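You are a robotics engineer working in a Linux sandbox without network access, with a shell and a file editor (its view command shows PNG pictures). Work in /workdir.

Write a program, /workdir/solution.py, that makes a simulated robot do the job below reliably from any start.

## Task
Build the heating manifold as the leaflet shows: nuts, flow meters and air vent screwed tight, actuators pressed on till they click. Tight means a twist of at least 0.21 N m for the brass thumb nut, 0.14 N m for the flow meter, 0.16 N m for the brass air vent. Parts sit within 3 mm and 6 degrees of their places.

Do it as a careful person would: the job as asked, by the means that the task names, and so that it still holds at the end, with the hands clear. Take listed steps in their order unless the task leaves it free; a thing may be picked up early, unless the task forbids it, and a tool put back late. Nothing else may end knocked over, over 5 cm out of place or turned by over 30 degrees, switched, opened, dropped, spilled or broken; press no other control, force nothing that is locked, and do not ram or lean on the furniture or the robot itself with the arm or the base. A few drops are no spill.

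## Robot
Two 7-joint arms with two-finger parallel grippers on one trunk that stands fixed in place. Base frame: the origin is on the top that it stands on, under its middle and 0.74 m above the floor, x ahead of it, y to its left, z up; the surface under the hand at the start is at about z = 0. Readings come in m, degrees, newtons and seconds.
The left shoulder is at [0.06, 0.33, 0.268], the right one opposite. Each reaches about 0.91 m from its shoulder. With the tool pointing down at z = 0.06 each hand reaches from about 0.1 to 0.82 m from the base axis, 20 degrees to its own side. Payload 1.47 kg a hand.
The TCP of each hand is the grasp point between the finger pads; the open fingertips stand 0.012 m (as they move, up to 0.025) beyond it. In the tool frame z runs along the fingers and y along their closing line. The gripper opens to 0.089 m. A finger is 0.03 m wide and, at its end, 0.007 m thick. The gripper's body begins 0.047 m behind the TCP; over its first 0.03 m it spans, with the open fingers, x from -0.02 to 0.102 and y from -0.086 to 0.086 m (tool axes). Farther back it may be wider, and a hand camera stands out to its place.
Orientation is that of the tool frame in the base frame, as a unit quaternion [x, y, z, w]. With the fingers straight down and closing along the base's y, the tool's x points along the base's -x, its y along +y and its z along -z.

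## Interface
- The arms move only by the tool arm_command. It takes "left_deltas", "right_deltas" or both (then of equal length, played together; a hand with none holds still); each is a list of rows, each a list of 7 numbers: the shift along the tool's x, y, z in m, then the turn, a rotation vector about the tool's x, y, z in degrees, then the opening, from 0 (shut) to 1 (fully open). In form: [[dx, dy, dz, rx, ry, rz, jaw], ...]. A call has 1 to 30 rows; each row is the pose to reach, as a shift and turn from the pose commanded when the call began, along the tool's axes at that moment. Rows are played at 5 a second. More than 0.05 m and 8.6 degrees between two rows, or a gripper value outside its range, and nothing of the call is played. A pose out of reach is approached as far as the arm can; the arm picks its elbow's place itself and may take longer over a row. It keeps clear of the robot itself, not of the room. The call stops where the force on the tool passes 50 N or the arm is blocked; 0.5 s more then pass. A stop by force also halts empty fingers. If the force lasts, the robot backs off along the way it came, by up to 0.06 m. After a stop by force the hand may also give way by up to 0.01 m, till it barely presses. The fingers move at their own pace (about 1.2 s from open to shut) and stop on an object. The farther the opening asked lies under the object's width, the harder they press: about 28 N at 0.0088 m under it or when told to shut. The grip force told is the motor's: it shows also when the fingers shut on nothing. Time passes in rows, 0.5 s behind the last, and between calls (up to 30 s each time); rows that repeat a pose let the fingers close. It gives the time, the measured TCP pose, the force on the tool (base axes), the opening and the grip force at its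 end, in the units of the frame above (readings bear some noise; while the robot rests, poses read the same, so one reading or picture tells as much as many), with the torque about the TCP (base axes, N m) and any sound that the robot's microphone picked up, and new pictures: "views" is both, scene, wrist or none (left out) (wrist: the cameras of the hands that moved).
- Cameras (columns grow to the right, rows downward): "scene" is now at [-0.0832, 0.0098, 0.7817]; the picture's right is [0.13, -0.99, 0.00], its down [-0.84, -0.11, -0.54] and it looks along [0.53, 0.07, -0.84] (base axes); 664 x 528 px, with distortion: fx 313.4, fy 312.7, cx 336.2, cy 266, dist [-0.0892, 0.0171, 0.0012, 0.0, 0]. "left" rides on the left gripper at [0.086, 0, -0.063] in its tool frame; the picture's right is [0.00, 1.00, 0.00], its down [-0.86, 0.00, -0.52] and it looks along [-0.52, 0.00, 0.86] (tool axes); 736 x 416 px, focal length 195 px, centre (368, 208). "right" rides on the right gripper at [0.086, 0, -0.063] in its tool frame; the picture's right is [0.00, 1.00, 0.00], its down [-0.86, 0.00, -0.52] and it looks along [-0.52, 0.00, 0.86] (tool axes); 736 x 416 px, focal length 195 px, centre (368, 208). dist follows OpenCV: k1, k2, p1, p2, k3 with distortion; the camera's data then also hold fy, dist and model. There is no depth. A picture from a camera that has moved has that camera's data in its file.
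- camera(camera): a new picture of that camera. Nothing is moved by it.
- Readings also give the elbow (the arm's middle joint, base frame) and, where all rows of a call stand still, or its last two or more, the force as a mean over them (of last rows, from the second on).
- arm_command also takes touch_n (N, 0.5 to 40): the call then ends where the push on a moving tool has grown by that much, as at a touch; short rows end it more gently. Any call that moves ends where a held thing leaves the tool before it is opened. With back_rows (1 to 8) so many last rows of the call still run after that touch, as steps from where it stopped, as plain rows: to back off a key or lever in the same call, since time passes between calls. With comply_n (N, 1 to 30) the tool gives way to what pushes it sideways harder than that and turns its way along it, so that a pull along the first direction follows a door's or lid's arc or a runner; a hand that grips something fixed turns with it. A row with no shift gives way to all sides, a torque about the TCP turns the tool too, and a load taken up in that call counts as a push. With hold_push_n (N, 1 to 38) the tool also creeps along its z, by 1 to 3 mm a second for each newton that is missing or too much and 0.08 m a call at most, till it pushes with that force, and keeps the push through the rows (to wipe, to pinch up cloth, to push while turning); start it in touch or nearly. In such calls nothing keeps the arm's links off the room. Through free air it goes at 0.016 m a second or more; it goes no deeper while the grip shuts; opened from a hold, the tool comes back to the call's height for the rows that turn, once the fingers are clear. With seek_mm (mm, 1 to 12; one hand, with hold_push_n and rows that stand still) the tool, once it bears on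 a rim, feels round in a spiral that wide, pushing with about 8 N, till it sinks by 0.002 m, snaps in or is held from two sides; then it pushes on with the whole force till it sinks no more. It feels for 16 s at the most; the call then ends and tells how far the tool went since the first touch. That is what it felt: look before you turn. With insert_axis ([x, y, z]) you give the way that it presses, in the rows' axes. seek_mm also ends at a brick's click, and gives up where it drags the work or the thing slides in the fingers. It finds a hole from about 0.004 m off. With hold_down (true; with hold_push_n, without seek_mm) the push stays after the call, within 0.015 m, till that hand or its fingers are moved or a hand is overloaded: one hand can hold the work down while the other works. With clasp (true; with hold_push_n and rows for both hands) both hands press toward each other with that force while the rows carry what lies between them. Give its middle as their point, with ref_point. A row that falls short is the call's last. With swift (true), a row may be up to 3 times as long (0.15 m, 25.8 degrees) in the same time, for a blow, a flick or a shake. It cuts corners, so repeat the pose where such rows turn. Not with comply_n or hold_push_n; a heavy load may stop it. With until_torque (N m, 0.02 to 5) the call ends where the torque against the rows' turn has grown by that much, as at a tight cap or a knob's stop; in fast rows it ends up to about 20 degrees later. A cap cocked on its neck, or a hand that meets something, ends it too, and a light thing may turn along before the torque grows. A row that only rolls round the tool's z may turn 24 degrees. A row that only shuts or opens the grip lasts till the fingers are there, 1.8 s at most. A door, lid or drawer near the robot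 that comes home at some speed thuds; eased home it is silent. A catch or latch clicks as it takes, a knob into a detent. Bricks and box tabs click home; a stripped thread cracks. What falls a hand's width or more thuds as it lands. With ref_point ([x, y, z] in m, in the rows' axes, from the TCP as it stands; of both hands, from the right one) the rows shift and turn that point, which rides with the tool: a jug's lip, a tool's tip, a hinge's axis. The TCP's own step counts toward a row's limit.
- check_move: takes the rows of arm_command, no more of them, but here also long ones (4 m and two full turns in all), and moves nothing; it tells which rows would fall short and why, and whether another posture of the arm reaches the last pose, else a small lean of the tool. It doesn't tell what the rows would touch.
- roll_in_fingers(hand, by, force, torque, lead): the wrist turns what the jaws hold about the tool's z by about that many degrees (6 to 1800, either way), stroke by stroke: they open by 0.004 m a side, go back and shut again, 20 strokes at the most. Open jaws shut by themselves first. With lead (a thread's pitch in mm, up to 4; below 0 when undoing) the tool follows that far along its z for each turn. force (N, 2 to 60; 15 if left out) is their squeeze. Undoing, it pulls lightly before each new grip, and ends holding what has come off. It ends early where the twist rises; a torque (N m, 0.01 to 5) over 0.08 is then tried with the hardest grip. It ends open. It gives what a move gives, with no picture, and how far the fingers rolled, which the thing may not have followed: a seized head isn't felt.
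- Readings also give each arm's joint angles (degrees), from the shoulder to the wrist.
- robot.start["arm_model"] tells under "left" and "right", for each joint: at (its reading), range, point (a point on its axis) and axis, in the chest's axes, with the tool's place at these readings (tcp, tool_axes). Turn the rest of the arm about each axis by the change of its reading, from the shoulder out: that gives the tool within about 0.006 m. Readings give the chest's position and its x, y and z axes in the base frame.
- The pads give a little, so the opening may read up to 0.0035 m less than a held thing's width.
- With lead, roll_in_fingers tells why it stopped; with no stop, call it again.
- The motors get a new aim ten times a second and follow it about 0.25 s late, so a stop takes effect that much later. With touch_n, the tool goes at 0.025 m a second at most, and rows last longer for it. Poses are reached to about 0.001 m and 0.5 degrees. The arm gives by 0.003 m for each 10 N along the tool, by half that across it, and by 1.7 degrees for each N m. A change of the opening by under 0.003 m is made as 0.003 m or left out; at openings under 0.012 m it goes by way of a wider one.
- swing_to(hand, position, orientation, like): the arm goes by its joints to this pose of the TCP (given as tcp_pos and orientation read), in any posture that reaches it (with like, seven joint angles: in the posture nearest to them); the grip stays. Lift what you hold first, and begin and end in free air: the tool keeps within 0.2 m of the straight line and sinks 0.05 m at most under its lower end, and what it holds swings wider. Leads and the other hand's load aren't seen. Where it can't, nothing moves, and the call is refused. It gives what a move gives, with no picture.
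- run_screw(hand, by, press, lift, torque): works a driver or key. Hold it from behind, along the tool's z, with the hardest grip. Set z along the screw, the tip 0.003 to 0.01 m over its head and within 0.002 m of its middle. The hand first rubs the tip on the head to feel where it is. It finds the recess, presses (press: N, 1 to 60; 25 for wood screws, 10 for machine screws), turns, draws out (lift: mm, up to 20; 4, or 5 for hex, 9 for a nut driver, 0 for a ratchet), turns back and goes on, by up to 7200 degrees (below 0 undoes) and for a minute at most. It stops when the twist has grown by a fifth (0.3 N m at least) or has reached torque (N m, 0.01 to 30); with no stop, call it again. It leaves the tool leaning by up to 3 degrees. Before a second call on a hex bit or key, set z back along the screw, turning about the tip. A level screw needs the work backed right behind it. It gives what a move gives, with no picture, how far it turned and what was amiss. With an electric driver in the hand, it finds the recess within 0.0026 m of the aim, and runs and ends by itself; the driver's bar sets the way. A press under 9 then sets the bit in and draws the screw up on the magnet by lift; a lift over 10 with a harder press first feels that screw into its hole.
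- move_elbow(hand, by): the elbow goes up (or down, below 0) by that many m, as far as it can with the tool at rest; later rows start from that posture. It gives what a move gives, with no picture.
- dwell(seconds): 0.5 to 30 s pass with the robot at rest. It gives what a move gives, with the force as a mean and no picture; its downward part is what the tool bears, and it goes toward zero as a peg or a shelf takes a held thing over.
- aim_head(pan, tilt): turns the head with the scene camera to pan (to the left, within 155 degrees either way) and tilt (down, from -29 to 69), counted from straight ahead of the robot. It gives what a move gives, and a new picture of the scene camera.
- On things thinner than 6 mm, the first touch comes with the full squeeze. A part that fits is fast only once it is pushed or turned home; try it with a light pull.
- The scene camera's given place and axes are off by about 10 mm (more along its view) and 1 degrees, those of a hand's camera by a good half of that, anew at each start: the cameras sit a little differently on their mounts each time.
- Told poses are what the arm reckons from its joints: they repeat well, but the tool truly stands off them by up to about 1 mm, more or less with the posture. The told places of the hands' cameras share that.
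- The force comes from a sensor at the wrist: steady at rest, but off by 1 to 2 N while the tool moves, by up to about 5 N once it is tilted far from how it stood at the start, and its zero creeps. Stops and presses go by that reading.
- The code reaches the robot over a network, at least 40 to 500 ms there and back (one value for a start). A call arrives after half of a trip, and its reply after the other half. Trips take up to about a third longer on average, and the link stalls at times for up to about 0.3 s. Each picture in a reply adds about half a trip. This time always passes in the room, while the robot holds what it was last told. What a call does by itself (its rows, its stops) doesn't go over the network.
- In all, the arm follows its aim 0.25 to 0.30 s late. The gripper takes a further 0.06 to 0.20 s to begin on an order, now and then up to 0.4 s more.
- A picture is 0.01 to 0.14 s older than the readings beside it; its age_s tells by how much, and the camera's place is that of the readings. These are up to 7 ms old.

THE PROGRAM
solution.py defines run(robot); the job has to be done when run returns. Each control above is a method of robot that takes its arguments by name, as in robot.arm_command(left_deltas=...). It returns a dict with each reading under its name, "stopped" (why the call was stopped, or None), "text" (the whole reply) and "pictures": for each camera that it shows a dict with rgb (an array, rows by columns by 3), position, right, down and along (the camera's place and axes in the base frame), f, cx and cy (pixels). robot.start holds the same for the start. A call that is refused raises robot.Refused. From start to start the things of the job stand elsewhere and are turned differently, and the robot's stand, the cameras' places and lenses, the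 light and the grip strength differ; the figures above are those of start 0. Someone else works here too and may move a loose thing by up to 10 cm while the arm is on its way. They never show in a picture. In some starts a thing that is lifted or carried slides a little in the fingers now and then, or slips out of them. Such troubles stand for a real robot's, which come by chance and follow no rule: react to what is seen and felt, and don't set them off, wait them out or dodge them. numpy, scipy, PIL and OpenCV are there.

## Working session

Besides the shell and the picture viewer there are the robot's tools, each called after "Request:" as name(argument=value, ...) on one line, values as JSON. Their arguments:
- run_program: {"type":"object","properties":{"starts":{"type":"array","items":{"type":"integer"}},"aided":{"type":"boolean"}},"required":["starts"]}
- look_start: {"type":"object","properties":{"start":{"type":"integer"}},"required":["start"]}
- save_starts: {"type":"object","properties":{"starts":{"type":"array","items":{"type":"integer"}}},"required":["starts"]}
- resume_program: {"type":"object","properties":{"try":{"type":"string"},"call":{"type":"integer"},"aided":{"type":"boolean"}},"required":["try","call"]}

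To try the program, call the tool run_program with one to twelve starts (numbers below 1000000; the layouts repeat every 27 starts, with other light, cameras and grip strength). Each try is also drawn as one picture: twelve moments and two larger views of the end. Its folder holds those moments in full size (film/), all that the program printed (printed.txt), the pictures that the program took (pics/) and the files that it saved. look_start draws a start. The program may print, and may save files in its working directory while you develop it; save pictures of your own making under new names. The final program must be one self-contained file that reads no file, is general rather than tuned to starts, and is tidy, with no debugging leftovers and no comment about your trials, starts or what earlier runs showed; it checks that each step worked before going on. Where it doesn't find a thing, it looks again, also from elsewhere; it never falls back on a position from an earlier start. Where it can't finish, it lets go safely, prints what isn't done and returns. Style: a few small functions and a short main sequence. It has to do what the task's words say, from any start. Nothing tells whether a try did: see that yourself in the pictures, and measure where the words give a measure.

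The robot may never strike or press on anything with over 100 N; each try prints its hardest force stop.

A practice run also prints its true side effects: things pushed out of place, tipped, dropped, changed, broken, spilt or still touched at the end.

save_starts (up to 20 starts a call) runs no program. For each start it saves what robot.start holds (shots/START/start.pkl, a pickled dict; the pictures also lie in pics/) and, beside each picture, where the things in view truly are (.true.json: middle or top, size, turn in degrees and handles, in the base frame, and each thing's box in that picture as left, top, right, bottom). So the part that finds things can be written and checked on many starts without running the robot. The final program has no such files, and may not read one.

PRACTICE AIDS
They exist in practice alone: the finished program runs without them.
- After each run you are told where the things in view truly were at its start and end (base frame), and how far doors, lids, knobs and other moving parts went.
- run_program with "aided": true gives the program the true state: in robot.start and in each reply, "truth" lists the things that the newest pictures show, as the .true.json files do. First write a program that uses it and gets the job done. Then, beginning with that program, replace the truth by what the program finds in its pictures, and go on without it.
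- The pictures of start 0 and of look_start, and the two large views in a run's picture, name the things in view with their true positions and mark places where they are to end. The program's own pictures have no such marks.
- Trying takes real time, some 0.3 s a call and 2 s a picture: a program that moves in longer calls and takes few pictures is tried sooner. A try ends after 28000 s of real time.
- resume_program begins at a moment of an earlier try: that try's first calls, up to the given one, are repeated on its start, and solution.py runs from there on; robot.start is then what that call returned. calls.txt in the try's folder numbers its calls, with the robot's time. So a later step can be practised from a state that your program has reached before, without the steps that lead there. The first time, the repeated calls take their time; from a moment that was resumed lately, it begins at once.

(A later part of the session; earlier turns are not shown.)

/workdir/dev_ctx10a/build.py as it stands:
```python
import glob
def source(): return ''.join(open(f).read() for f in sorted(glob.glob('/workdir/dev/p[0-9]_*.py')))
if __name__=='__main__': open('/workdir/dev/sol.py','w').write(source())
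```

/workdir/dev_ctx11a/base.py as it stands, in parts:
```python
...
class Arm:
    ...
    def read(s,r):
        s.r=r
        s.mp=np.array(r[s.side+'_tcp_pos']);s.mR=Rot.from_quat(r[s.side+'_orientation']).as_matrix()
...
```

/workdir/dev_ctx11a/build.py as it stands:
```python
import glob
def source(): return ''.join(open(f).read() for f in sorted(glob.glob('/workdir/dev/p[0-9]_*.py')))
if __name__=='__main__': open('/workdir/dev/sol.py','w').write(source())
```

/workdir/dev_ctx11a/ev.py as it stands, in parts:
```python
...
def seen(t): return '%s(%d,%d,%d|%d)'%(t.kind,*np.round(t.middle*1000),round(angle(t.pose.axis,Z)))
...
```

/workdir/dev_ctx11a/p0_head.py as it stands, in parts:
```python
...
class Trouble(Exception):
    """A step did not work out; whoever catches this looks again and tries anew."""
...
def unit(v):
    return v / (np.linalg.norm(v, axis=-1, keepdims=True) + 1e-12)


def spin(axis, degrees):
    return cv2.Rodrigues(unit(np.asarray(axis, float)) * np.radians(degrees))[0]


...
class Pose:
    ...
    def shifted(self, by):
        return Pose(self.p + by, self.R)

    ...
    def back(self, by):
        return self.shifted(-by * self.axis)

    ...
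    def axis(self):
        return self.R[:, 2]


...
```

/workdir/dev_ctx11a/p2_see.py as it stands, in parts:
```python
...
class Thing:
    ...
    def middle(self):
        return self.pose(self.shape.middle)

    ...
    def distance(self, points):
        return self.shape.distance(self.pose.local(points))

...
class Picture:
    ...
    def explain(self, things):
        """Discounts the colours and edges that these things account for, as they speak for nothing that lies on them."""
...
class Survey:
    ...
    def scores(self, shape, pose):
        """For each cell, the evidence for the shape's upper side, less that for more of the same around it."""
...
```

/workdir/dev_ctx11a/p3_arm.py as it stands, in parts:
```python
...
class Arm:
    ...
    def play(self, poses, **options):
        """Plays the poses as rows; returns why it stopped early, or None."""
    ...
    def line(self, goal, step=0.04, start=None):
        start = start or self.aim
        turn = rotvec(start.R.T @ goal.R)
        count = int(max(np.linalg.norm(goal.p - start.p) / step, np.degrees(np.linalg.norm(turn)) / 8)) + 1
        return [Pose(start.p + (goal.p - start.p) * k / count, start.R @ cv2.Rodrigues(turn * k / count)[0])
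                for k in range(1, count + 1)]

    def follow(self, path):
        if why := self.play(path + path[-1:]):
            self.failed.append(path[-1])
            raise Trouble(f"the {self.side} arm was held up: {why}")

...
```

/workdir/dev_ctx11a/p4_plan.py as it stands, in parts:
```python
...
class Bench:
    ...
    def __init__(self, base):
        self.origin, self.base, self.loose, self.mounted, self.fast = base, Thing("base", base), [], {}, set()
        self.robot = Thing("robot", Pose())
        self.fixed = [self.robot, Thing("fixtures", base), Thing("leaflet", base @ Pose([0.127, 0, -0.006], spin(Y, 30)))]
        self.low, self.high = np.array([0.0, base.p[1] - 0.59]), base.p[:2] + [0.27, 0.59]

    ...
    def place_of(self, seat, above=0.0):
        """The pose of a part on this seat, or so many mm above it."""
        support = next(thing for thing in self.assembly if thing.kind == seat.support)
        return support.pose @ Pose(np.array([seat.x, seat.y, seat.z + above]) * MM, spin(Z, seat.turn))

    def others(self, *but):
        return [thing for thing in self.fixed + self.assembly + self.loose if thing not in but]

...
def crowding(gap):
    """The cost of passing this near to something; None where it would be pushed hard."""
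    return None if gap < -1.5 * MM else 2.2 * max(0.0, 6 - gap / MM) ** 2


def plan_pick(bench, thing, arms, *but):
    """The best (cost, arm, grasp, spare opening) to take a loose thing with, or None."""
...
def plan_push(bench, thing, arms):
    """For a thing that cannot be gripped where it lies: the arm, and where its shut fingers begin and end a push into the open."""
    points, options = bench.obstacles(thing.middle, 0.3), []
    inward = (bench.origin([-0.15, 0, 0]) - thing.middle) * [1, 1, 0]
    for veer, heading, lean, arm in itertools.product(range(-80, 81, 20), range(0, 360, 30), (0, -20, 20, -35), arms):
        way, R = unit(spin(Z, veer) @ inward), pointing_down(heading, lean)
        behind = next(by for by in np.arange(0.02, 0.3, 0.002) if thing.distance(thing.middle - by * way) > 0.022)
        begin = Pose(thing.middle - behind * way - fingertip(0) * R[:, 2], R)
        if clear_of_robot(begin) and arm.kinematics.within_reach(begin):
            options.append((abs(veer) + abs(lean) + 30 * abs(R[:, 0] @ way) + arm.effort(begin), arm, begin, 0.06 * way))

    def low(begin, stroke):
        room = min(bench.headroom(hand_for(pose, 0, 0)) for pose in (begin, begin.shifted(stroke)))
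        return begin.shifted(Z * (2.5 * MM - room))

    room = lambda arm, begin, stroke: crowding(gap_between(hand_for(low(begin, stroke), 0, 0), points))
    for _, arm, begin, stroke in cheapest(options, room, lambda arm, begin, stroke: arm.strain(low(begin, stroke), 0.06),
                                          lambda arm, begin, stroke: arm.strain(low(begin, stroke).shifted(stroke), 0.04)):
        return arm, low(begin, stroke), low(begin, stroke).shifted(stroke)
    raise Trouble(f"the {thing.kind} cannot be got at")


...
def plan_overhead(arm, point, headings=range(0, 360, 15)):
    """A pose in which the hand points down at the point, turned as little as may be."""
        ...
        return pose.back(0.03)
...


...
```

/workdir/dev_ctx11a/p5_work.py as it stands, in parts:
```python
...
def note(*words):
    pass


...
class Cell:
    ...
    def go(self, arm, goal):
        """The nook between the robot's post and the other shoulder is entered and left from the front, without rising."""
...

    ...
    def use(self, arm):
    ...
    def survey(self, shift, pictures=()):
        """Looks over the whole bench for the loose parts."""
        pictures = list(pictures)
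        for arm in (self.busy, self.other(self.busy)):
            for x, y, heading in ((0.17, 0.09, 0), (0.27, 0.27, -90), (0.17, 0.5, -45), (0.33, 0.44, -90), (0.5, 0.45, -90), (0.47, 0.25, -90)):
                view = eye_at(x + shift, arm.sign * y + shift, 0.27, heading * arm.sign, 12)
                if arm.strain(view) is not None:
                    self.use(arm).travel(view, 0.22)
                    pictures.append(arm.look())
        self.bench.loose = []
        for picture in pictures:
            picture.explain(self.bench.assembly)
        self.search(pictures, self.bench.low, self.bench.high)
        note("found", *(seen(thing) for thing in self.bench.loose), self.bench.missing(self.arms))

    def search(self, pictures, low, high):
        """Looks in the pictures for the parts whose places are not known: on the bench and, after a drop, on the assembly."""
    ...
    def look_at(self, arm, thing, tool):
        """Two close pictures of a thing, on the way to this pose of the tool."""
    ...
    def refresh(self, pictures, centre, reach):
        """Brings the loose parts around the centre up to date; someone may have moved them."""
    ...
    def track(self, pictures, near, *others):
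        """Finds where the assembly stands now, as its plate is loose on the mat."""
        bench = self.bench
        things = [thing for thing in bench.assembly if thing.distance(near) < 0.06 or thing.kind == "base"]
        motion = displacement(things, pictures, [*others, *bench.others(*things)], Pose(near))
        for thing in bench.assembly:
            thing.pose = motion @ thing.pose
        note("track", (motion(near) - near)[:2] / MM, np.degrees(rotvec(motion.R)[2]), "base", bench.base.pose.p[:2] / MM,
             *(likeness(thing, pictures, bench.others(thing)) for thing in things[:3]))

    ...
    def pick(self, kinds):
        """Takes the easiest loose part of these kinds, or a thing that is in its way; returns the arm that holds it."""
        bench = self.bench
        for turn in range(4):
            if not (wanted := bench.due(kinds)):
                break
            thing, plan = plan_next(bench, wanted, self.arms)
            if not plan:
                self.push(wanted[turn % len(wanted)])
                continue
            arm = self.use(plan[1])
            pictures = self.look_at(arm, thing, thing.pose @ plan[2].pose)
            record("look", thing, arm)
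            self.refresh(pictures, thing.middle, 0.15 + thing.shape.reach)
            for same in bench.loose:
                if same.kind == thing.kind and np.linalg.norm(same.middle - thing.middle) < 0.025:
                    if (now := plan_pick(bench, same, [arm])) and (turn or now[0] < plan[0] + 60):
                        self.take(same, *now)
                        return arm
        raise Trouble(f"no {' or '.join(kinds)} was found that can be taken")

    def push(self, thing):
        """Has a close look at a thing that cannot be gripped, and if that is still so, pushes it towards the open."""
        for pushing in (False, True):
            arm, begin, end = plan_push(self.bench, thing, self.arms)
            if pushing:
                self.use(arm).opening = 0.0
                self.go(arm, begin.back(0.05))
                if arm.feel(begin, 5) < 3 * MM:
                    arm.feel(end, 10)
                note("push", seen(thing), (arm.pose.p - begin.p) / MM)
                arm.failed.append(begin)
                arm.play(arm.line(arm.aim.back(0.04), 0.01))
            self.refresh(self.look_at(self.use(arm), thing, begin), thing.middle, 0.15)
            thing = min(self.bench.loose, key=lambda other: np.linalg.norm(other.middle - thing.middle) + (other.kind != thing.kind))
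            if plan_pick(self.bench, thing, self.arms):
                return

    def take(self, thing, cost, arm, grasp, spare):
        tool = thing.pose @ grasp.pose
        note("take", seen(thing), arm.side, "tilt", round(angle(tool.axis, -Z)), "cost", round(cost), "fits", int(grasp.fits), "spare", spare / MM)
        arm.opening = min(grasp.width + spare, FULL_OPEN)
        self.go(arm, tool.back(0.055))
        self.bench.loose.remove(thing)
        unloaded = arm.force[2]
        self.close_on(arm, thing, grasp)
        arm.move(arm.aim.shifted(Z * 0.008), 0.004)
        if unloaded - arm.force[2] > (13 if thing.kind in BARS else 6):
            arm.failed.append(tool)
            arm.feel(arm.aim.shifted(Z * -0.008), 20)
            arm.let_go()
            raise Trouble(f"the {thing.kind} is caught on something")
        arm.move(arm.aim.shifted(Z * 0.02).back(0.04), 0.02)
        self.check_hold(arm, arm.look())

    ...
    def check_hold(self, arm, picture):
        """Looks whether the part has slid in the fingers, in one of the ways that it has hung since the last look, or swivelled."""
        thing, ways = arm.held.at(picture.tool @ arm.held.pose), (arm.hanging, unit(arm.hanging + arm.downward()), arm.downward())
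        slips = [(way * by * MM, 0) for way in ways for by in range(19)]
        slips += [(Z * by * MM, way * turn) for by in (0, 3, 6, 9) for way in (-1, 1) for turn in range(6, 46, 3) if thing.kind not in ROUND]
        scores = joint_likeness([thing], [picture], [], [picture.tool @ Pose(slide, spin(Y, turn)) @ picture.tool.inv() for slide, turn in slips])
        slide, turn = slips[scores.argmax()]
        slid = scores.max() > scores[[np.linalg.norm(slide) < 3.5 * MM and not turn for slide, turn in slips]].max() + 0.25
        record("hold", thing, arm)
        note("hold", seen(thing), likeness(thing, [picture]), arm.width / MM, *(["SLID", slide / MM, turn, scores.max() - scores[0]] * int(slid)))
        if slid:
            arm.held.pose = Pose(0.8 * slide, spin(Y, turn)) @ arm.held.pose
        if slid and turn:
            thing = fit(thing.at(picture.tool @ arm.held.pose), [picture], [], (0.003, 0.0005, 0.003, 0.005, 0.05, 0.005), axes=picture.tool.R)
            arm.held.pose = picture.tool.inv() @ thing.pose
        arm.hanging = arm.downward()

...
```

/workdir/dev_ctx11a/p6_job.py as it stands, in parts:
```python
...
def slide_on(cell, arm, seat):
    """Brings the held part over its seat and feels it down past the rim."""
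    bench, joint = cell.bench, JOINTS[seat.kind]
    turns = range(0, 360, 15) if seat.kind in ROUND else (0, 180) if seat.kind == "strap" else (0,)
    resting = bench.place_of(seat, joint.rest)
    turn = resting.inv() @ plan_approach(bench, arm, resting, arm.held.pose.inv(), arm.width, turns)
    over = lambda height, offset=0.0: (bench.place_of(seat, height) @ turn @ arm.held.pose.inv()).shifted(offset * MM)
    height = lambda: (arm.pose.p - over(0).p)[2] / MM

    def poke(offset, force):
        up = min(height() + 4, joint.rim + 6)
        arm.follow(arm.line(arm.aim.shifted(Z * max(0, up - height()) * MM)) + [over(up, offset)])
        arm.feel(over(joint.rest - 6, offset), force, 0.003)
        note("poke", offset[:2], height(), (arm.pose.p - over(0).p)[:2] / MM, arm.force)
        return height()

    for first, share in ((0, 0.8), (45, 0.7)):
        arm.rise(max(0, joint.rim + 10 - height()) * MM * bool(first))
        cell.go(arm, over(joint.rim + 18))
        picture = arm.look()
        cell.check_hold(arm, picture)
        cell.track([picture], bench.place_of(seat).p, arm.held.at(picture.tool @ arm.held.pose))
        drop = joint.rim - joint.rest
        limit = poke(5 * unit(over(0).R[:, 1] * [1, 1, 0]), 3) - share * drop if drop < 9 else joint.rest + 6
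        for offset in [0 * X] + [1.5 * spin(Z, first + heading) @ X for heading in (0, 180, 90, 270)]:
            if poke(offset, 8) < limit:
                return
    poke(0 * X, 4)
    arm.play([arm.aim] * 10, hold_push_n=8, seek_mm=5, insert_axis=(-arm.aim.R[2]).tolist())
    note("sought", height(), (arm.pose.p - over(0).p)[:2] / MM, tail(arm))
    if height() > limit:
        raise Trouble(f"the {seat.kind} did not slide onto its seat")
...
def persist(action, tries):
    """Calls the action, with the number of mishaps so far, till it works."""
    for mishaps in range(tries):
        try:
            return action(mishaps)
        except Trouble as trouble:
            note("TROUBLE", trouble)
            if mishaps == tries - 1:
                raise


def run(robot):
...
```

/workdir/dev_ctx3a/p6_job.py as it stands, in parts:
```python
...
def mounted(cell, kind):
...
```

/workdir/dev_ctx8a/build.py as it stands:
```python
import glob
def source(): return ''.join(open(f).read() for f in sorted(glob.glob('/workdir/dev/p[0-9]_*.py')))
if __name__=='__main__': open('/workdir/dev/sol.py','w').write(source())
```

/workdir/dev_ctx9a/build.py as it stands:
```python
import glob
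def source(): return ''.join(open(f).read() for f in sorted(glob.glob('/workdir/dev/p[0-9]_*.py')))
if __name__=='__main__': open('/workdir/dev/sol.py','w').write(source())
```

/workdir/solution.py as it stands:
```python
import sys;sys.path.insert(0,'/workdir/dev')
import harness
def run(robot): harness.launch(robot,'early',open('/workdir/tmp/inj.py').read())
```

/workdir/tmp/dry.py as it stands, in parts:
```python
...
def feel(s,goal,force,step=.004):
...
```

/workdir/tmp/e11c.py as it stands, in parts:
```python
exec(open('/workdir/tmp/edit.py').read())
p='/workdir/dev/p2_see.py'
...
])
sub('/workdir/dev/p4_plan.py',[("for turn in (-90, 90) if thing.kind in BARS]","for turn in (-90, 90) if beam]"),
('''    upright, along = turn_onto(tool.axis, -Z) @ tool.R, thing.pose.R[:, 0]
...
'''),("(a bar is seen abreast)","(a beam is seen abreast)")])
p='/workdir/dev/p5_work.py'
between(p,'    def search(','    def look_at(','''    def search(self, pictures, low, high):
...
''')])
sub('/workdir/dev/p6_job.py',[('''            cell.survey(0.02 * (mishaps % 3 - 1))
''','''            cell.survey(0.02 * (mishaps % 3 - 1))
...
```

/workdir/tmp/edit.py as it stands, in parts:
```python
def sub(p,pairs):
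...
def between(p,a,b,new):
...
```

```bash
cd /workdir; head -5 runs/029_start243/calls.txt | cut -c1-400; ls runs/029_start243 | grep -v "img_\|state_"; ls runs/029_start243/pics | head -4; cat > tmp/e12a.py <<'E'
exec(open('/workdir/tmp/edit.py').read())
sub('/workdir/dev/p6_job.py',[
('''    over = lambda height, offset=0.0: (bench.place_of(seat, height) @ turn @ arm.held.pose.inv()).shifted(offset * MM)
    height = lambda: (arm.pose.p - over(0).p)[2] / MM

    def poke(offset, force):
        up = min(height() + 4, joint.rim + 6)
        arm.follow(arm.line(arm.aim.shifted(Z * max(0, up - height()) * MM)) + [over(up, offset)])
''','''    height = lambda: (arm.pose.p - over(0).p)[2] / MM

    def over(above, offset=0 * X):
        """The tool's pose for the part at this height and offset (mm); a bar is swung round rather than shifted along itself."""
        aside = Pose(offset * Y * MM, spin(Z, np.degrees(offset[0] / STUD))) if seat.kind in BARS else Pose(offset * MM)
        return bench.place_of(seat, above) @ aside @ turn @ arm.held.pose.inv()

    def poke(offset, force):
        up = joint.rim + 6 if seat.kind in BARS else min(height() + 4, joint.rim + 6)
        lifted = arm.aim.shifted(Z * max(0, up - height()) * MM)
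        arm.follow(arm.line(lifted) + arm.line(over(up, offset), start=lifted))
'''),
('poke(5 * unit(over(0).R[:, 1] * [1, 1, 0]), 3)','poke(5 * unit(resting.R.T @ over(0).R[:, 1] * [1, 1, 0]), 3)'),
('''            note("TROUBLE", trouble)
            if mishaps == tries - 1:
                raise
''','''            note("TROUBLE", trouble)
            if mishaps == tries - 1:
                raise
            print(f"Trying again, as {trouble}.")
'''),
])
sub('/workdir/dev/p5_work.py',[
('''        things = [thing for thing in bench.assembly if thing.distance(near) < 0.06 or thing.kind == "base"]
''','''        things = [bench.base, *([thing for thing in bench.mounted.values() if thing.distance(near) < 0.06] or bench.mounted.values())]
'''),
('''        slide, turn = slips[scores.argmax()]
''','''        scores -= [60 * np.linalg.norm(slide) * bool(turn) for slide, turn in slips]
        slide, turn = slips[scores.argmax()]
'''),
('''        self.bench.loose = []
        for picture in pictures:
            picture.explain(self.bench.assembly)
        self.search(pictures, self.bench.low, self.bench.high)
''','''        self.bench.loose = [thing for thing in self.bench.loose if thing.kind == "strap" and thing.pose.axis[2] < -0.5]
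        for picture in pictures:
            picture.explain(self.bench.assembly)
        self.search(pictures, self.bench.low, self.bench.high)
        self.bench.doubted = []
'''),
('''        """Looks over the whole bench for the loose parts."""''','''        """Looks over the whole bench for the loose parts anew. A strap on its back is kept in mind, as only touch tells that."""'''),
])
between('/workdir/dev/p5_work.py','    def push(self','    def take(self','''    def look_closer(self, thing):
        """Has a close look at a thing that cannot be gripped; returns it as it is seen now, if that is still so."""
        arm = self.use(self.arms[int(thing.middle[1] < 0)])
        self.refresh(self.look_at(arm, thing, plan_overhead(arm, thing.middle + Z * 0.05)), thing.middle, 0.15)
        near = [same for same in self.bench.loose if same.kind == thing.kind and np.linalg.norm(same.middle - thing.middle) < 0.025]
        return next((same for same in near if not plan_pick(self.bench, same, self.arms)), None)

    def push(self, thing):
        """Pushes a thing towards the open. One that cannot be got at is doubted, and the part is sought elsewhere."""
        if not (plan := plan_push(self.bench, thing, self.arms)):
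            self.bench.loose.remove(thing)
            self.bench.doubted.append(thing)
            raise Trouble(f"the {thing.kind} cannot be got at")
        arm, begin, end = plan
        self.use(arm).opening = 0.0
        self.go(arm, begin.back(0.05))
        if arm.feel(begin, 5) < 3 * MM:
            arm.feel(end, 10)
        note("push", seen(thing), (arm.pose.p - begin.p) / MM)
        arm.failed.append(begin)
        arm.play(arm.line(arm.aim.back(0.04), 0.01))
        self.refresh(self.look_at(arm, thing, begin), thing.middle, 0.15)

''')
sub('/workdir/dev/p5_work.py',[
('''                self.push(wanted[turn % len(wanted)])
                continue
''','''                if thing := self.look_closer(wanted[turn % len(wanted)]):
                    self.push(thing)
                continue
''')])
sub('/workdir/dev/p4_plan.py',[
('''    raise Trouble(f"the {thing.kind} cannot be got at")
''','''    return None
'''),
('''where its shut fingers begin and end a push into the open."""''','''where its shut fingers begin and end a push; or None."""'''),
('''        self.origin, self.base, self.loose, self.mounted, self.fast = base, Thing("base", base), [], {}, set()
        self.robot = Thing("robot", Pose())
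''','''        self.origin, self.base, self.robot = base, Thing("base", base), Thing("robot", Pose())
        self.loose, self.doubted, self.mounted, self.fast = [], [], {}, set()
'''),
('self.fixed + self.assembly + self.loose if','self.fixed + self.assembly + self.loose + self.doubted if'),
])
E
python3 tmp/e12a.py; cat tmp/dry.py | head -80
```

```text
1 2.0 s dwell
2 3.4 s dwell
3 9.3 s arm_command
4 11.2 s arm_command
5 12.9 s arm_command
calls.pkl
calls.txt
film
film.png
notes.txt
pics
printed.txt
records.pkl
solution.py
src.py
000_left.json
000_left.png
000_right.json
000_right.png
"""kinematic dry run of the whole job: paths, reach and collisions"""
exec(open('/workdir/dev/ev.py').read())
import traceback,types
LOG=[];CELL=[None];VERB='-v' in sys.argv
def stack(): return [f.name for f in traceback.extract_stack() if f.filename=='<string>' and f.name not in('ask','call','play','follow','<lambda>','persist','run','fill','<module>','pmap','travel','go','move')]
def log(*w):
    s=' '.join(map(str,w))
    if not LOG or LOG[-1][:40]!=s[:40]: LOG.append(s)
class Stub:
    class Refused(Exception): pass
    def __init__(s,start):
        s.start=start;s.t=0;s.k={d:Kinematics(start,d) for d in('left','right')};s.q={d:np.array(start[d+'_joint angles'],float) for d in s.k}
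        s.pose={d:Pose(start[d+'_tcp_pos'],Rotation.from_quat(start[d+'_orientation']).as_matrix()) for d in s.k};s.w={d:FULL_OPEN for d in s.k};s.block={d:0 for d in s.k};s.heard='';s.n=0
    def reply(s,stopped=None,**k):
        r=dict(stopped=stopped,text='head pan'+' '*200,heard=s.heard,**k);s.heard='';s.n+=1;s.t+=.7
        for d in s.k: r.update({d+'_tcp_pos':s.pose[d].p,d+'_orientation':Rotation.from_matrix(s.pose[d].R).as_quat(),d+'_joint angles':s.q[d],d+'_ft_force':np.zeros(3),d+'_grip_width':s.w[d]})
        return r
    def dwell(s,seconds): s.t+=seconds;return s.reply()
    def roll_in_fingers(s,hand,by,**k): s.t+=by*.04;s.w[hand]=s.w[hand]+0;return s.reply('torque',**{'fingers rolled':by/2})
    def move_elbow(s,hand,by): log('ELBOW',hand,s.q[hand].round());s.q[hand]=min(s.k[hand].postures(s.pose[hand]) or [s.q[hand]],key=lambda q:abs(q[6]-s.q[hand][6])+abs(q[2]));return s.reply()
    def swing_to(s,hand,position,orientation,like):
        log('SWING',hand,stack()[-2:],s.q[hand].round(),np.round(like));s.pose[hand]=Pose(position,Rotation.from_quat(orientation).as_matrix());s.q[hand]=np.array(like);return s.reply()
    def arm_command(s,left_deltas=None,right_deltas=None,**o):
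        d='left' if left_deltas else 'right';p0=last=s.pose[d];names=stack()
        if 'hold_push_n' in o and 'seek_mm' not in o: s.heard='snap'
        for row in left_deltas or right_deltas:
            p=p0.nudged(np.r_[row[:3],np.radians(row[3:6])]);st=last.step_to(p);last=p;s.t+=.2
            if np.linalg.norm(st[:3])>.05 or np.degrees(np.linalg.norm(st[3:]))>8.6: log('ROW TOO LONG',names[-2:],st.round(3));raise s.Refused('long')
            global MARGINS,KEEP_OFF
            m,ko=MARGINS,KEEP_OFF;MARGINS=0*m+.5;KEEP_OFF=ko-np.array([0,0,0,1,1,1])*.012
            q=s.k[d].solve(p,s.q[d]);ok=clear_of_robot(p);MARGINS,KEEP_OFF=m,ko
            if q is None or not ok: log('SHORT','ik' if q is None else 'keepoff',d,names[-2:],(p.p*1000).round(),'tilt %.0f'%angle(p.axis,-Z),s.q[d].round());continue
            if np.abs(q-s.q[d]).max()>50: log('JUMP',d,names[-2:],s.q[d].round(),q.round())
            s.q[d],s.pose[d]=q,p;want=row[6]*FULL_OPEN
            if want>s.block[d]: s.block[d]=0
            w=max(want,s.block[d]);s.w[d]=w if 'grip' in names else s.w[d]+np.clip(w-s.w[d],-.015,.015)
            if 'grip' not in names: s.collide(d,names)
        return s.reply()
    def collide(s,d,names):
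        c=CELL[0]
        if not c or not c.bench: return
        arm=c.arms[d=='right'];o=c.other(arm);hand=hand_for(s.pose[d],round(s.w[d]/2,3)*2,0);movers=[hand]
        if arm.held and names[-1] not in('poke','feel','take','slide_on'): movers.append(arm.held.at(s.pose[d]@arm.held.pose))
        others=[t for t in c.bench.others() if t.kind!='robot' or True]+[hand_for(s.pose[o.side],round(s.w[o.side]/2,3)*2,0)]+([o.held.at(s.pose[o.side]@o.held.pose)] if o.held else [])
        for m in movers:
            if c.bench.headroom(m)<(0 if m is hand else -.003) and 'lay_down' not in names: log('GROUND',m.kind,names[-2:],round(c.bench.headroom(m)*1000,1))
            for t in others:
                if np.linalg.norm(t.middle-m.middle)<t.shape.reach+m.shape.reach and not('touch' in names and t.kind in('actuator','strap') or 'click_on' in names and t.kind=='actuator'):
                    g=gap_between(m,t.corners)
                    if g<-.0015: log('HIT',m.kind,t.kind,names[-2:],d,round(g*1000,1),(s.pose[d].p*1000).round(),seen(t))
def note(*w):
    if w[0] in('TROUBLE','laid down','push','STUCK') or VERB and w[0] in('take',): log(*w,*([f.name for f in traceback.extract_tb(w[1].__traceback__)][2:] if w[0]=='TROUBLE' else []))
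def restore(cell): CELL[0]=cell;return False
remaining=lambda s:s
Cell.check_hold=lambda *a:None
def tail(arm): return ''
Arm.look=lambda s:types.SimpleNamespace(tool=s.pose,told=Pose(),explain=lambda t:None)
likeness=lambda *a,**k:(np.ones(1),np.ones(1))
fit=settle=lambda t,*a,**k:t
Cell.refresh=Cell.track=lambda *a:None
_close,_feel=Cell.close_on,Arm.feel
def close_on(s,arm,thing,grasp):
    g=arm.grip
    def grip(o): arm.robot.block[arm.side]=grasp.width;g(o)
    arm.grip=grip
    try: _close(s,arm,thing,grasp)
    finally: del arm.grip
Cell.close_on=close_on
def feel(s,goal,force,step=.004):
    n=stack()[-1]
    if n=='push' and force==10:
        t=min(CELL[0].bench.loose,key=lambda t:np.linalg.norm(t.middle-s.pose.p));t.pose=t.pose.shifted((goal.p-s.pose.p)*.75);t.pose=at_rest(t,CELL[0].bench.ground).pose
    return _feel(s,goal.shifted(Z*{'poke':.006+.008*(force==3),'lay_down':.008,'touch':.008}.get(n,0)),force,step)
Arm.feel=feel
def one(k):
    global rough_base,calibrate
    st,b=layout(k);LOG.clear();loose=b.loose;CELL[0]=None;t0=time.process_time()
    rough_base=lambda p:b.base;calibrate=lambda ps:(Pose(),b.origin,0.1)
    def search(s,*a): s.bench.loose=[t for t in loose]
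    Cell.search=search
```

```bash
cd /workdir; export OMP_NUM_THREADS=1 OPENBLAS_NUM_THREADS=1; time python3 tmp/dry.py 3 9 2>&1 | cut -c1-220 | tail -20; python3 tmp/clean.py; python3 -c "
import ast,builtins,symtable
src=open('/workdir/solution.py').read();g={};exec(compile(src,'s','exec'),g)
def walk(t):
    for s in t.get_symbols():
        if s.is_global() and s.is_referenced() and s.get_name() not in g and not hasattr(builtins,s.get_name()): print('UNDEFINED',s.get_name(),t.get_name())
    for c in t.get_children(): walk(c)
walk(symtable.symtable(src,'s','exec'))
print(max(map(len,src.split('\n'))))"; cat tmp/fin.py
```

```text
L3 cpu 68 sim 1939 calls 601 The manifold is built.
  ELBOW right [ 105.  -44.  -85.  109.  -45.   80. -148.]
  SHORT ik right ['use', 'park'] [ 523. -354.  309.] tilt 15 [ 167. -115.   -4.  114. -141.  168. -140.]
  SHORT ik right ['use', 'park'] [ 514. -362.  311.] tilt 20 [ 167. -115.   -4.  114. -141.  168. -140.]
  SHORT ik right ['use', 'park'] [ 505. -369.  314.] tilt 24 [ 167. -115.   -4.  114. -141.  168. -140.]
  SHORT ik right ['use', 'park'] [ 496. -377.  315.] tilt 28 [ 167. -115.   -4.  114. -141.  168. -140.]
L9 cpu 99 sim 1853 calls 579 The manifold is built.
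  ELBOW right [  81.  -30.  -51.  129.  -24.   72. -139.]
  laid down nut(242,40,16|0)
  laid down meter(242,-20,20|97)
  laid down collar(242,-40,19|13)
1983 lines
UNDEFINED roll top
UNDEFINED y top
UNDEFINED x top
UNDEFINED trouble persist
155
"""final truth relative to the nuts' midpoint"""
import sys;sys.path.insert(0,'/workdir/dev')
import rec,glob,numpy as np
np.set_printoptions(precision=1,suppress=True,linewidth=200)
for p in sorted(glob.glob('/workdir/runs/'+sys.argv[1]+'_*')):
    cs=rec.calls(p);T=[x[2]['truth'] for x in cs if x[2].get('truth')]
    if not T: continue
    T=T[-1];n=sorted((np.array(t['centre']) for t in T if 'nut' in t['name']),key=lambda c:c[1])
    if len(n)<2 or min(c[2] for c in n)<.09: continue
    o=(n[0]+n[1])/2*[1,1,0];y=(n[1]-n[0]);y/=np.linalg.norm(y);R=np.array([np.cross(y,[0,0,1]),y,[0,0,1]])
    print(p[-3:],(o*1e3)[:2],'yaw %.1f'%np.degrees(-y[0]),*(R@(np.array(t['centre'])-o)*1e3 for t in T if 'bar' in t['name'] or 'strap' in t['name']))
real	1m41.404s
user	2m47.798s
sys	0m0.282s
```

```bash
cd /workdir; sed -i "/except Trouble as trouble:/d" tmp/clean.py; cat >> tmp/clean.py <<'E'
import builtins,symtable
g={};exec(compile(s,'s','exec'),g)
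def walk(t):
    for x in t.get_symbols():
        if t.get_name()!='top' and x.is_global() and x.is_referenced() and x.get_name() not in g and not hasattr(builtins,x.get_name()): print('UNDEFINED',x.get_name(),t.get_name())
    for c in t.get_children(): walk(c)
walk(symtable.symtable(s,'s','exec'))
E
python3 tmp/clean.py; cp -r dev dev_ctx12a; cp solution.py tmp/solution_030.py; tail -32 solution.py
```

```text
1983 lines
            inspect(cell, seat)


def persist(action, tries):
    """Calls the action, with the number of mishaps so far, till it works."""
    for mishaps in range(tries):
        try:
            return action(mishaps)
        except Trouble as trouble:
            if mishaps == tries - 1:
                raise
            print(f"Trying again, as {trouble}.")


def run(robot):
    cell = Cell(robot)
    try:
        persist(lambda mishaps: cell.survey(0.0, cell.calibrate(0.015 * mishaps * (-1) ** mishaps)), 4)
        for step in LEAFLET:
            persist(functools.partial(carry_out, cell, step), 8 + 2 * len(step))
        print("The manifold is built.")
    except Trouble as trouble:
        print(f"Stopped: {trouble}.")
        print("Not done:", ", ".join(seat.kind for step in LEAFLET for seat in step if not cell.bench or seat not in cell.bench.fast))
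        with contextlib.suppress(Trouble):
            persist(lambda _: cell.empty_hands(), 3)
    for arm in cell.arms:
        with contextlib.suppress(Trouble):
            if arm.held:
                arm.feel(arm.aim.shifted(-Z * arm.aim.p[2]), 4)
                arm.let_go()
            persist(lambda _: cell.park(arm), 2)
```

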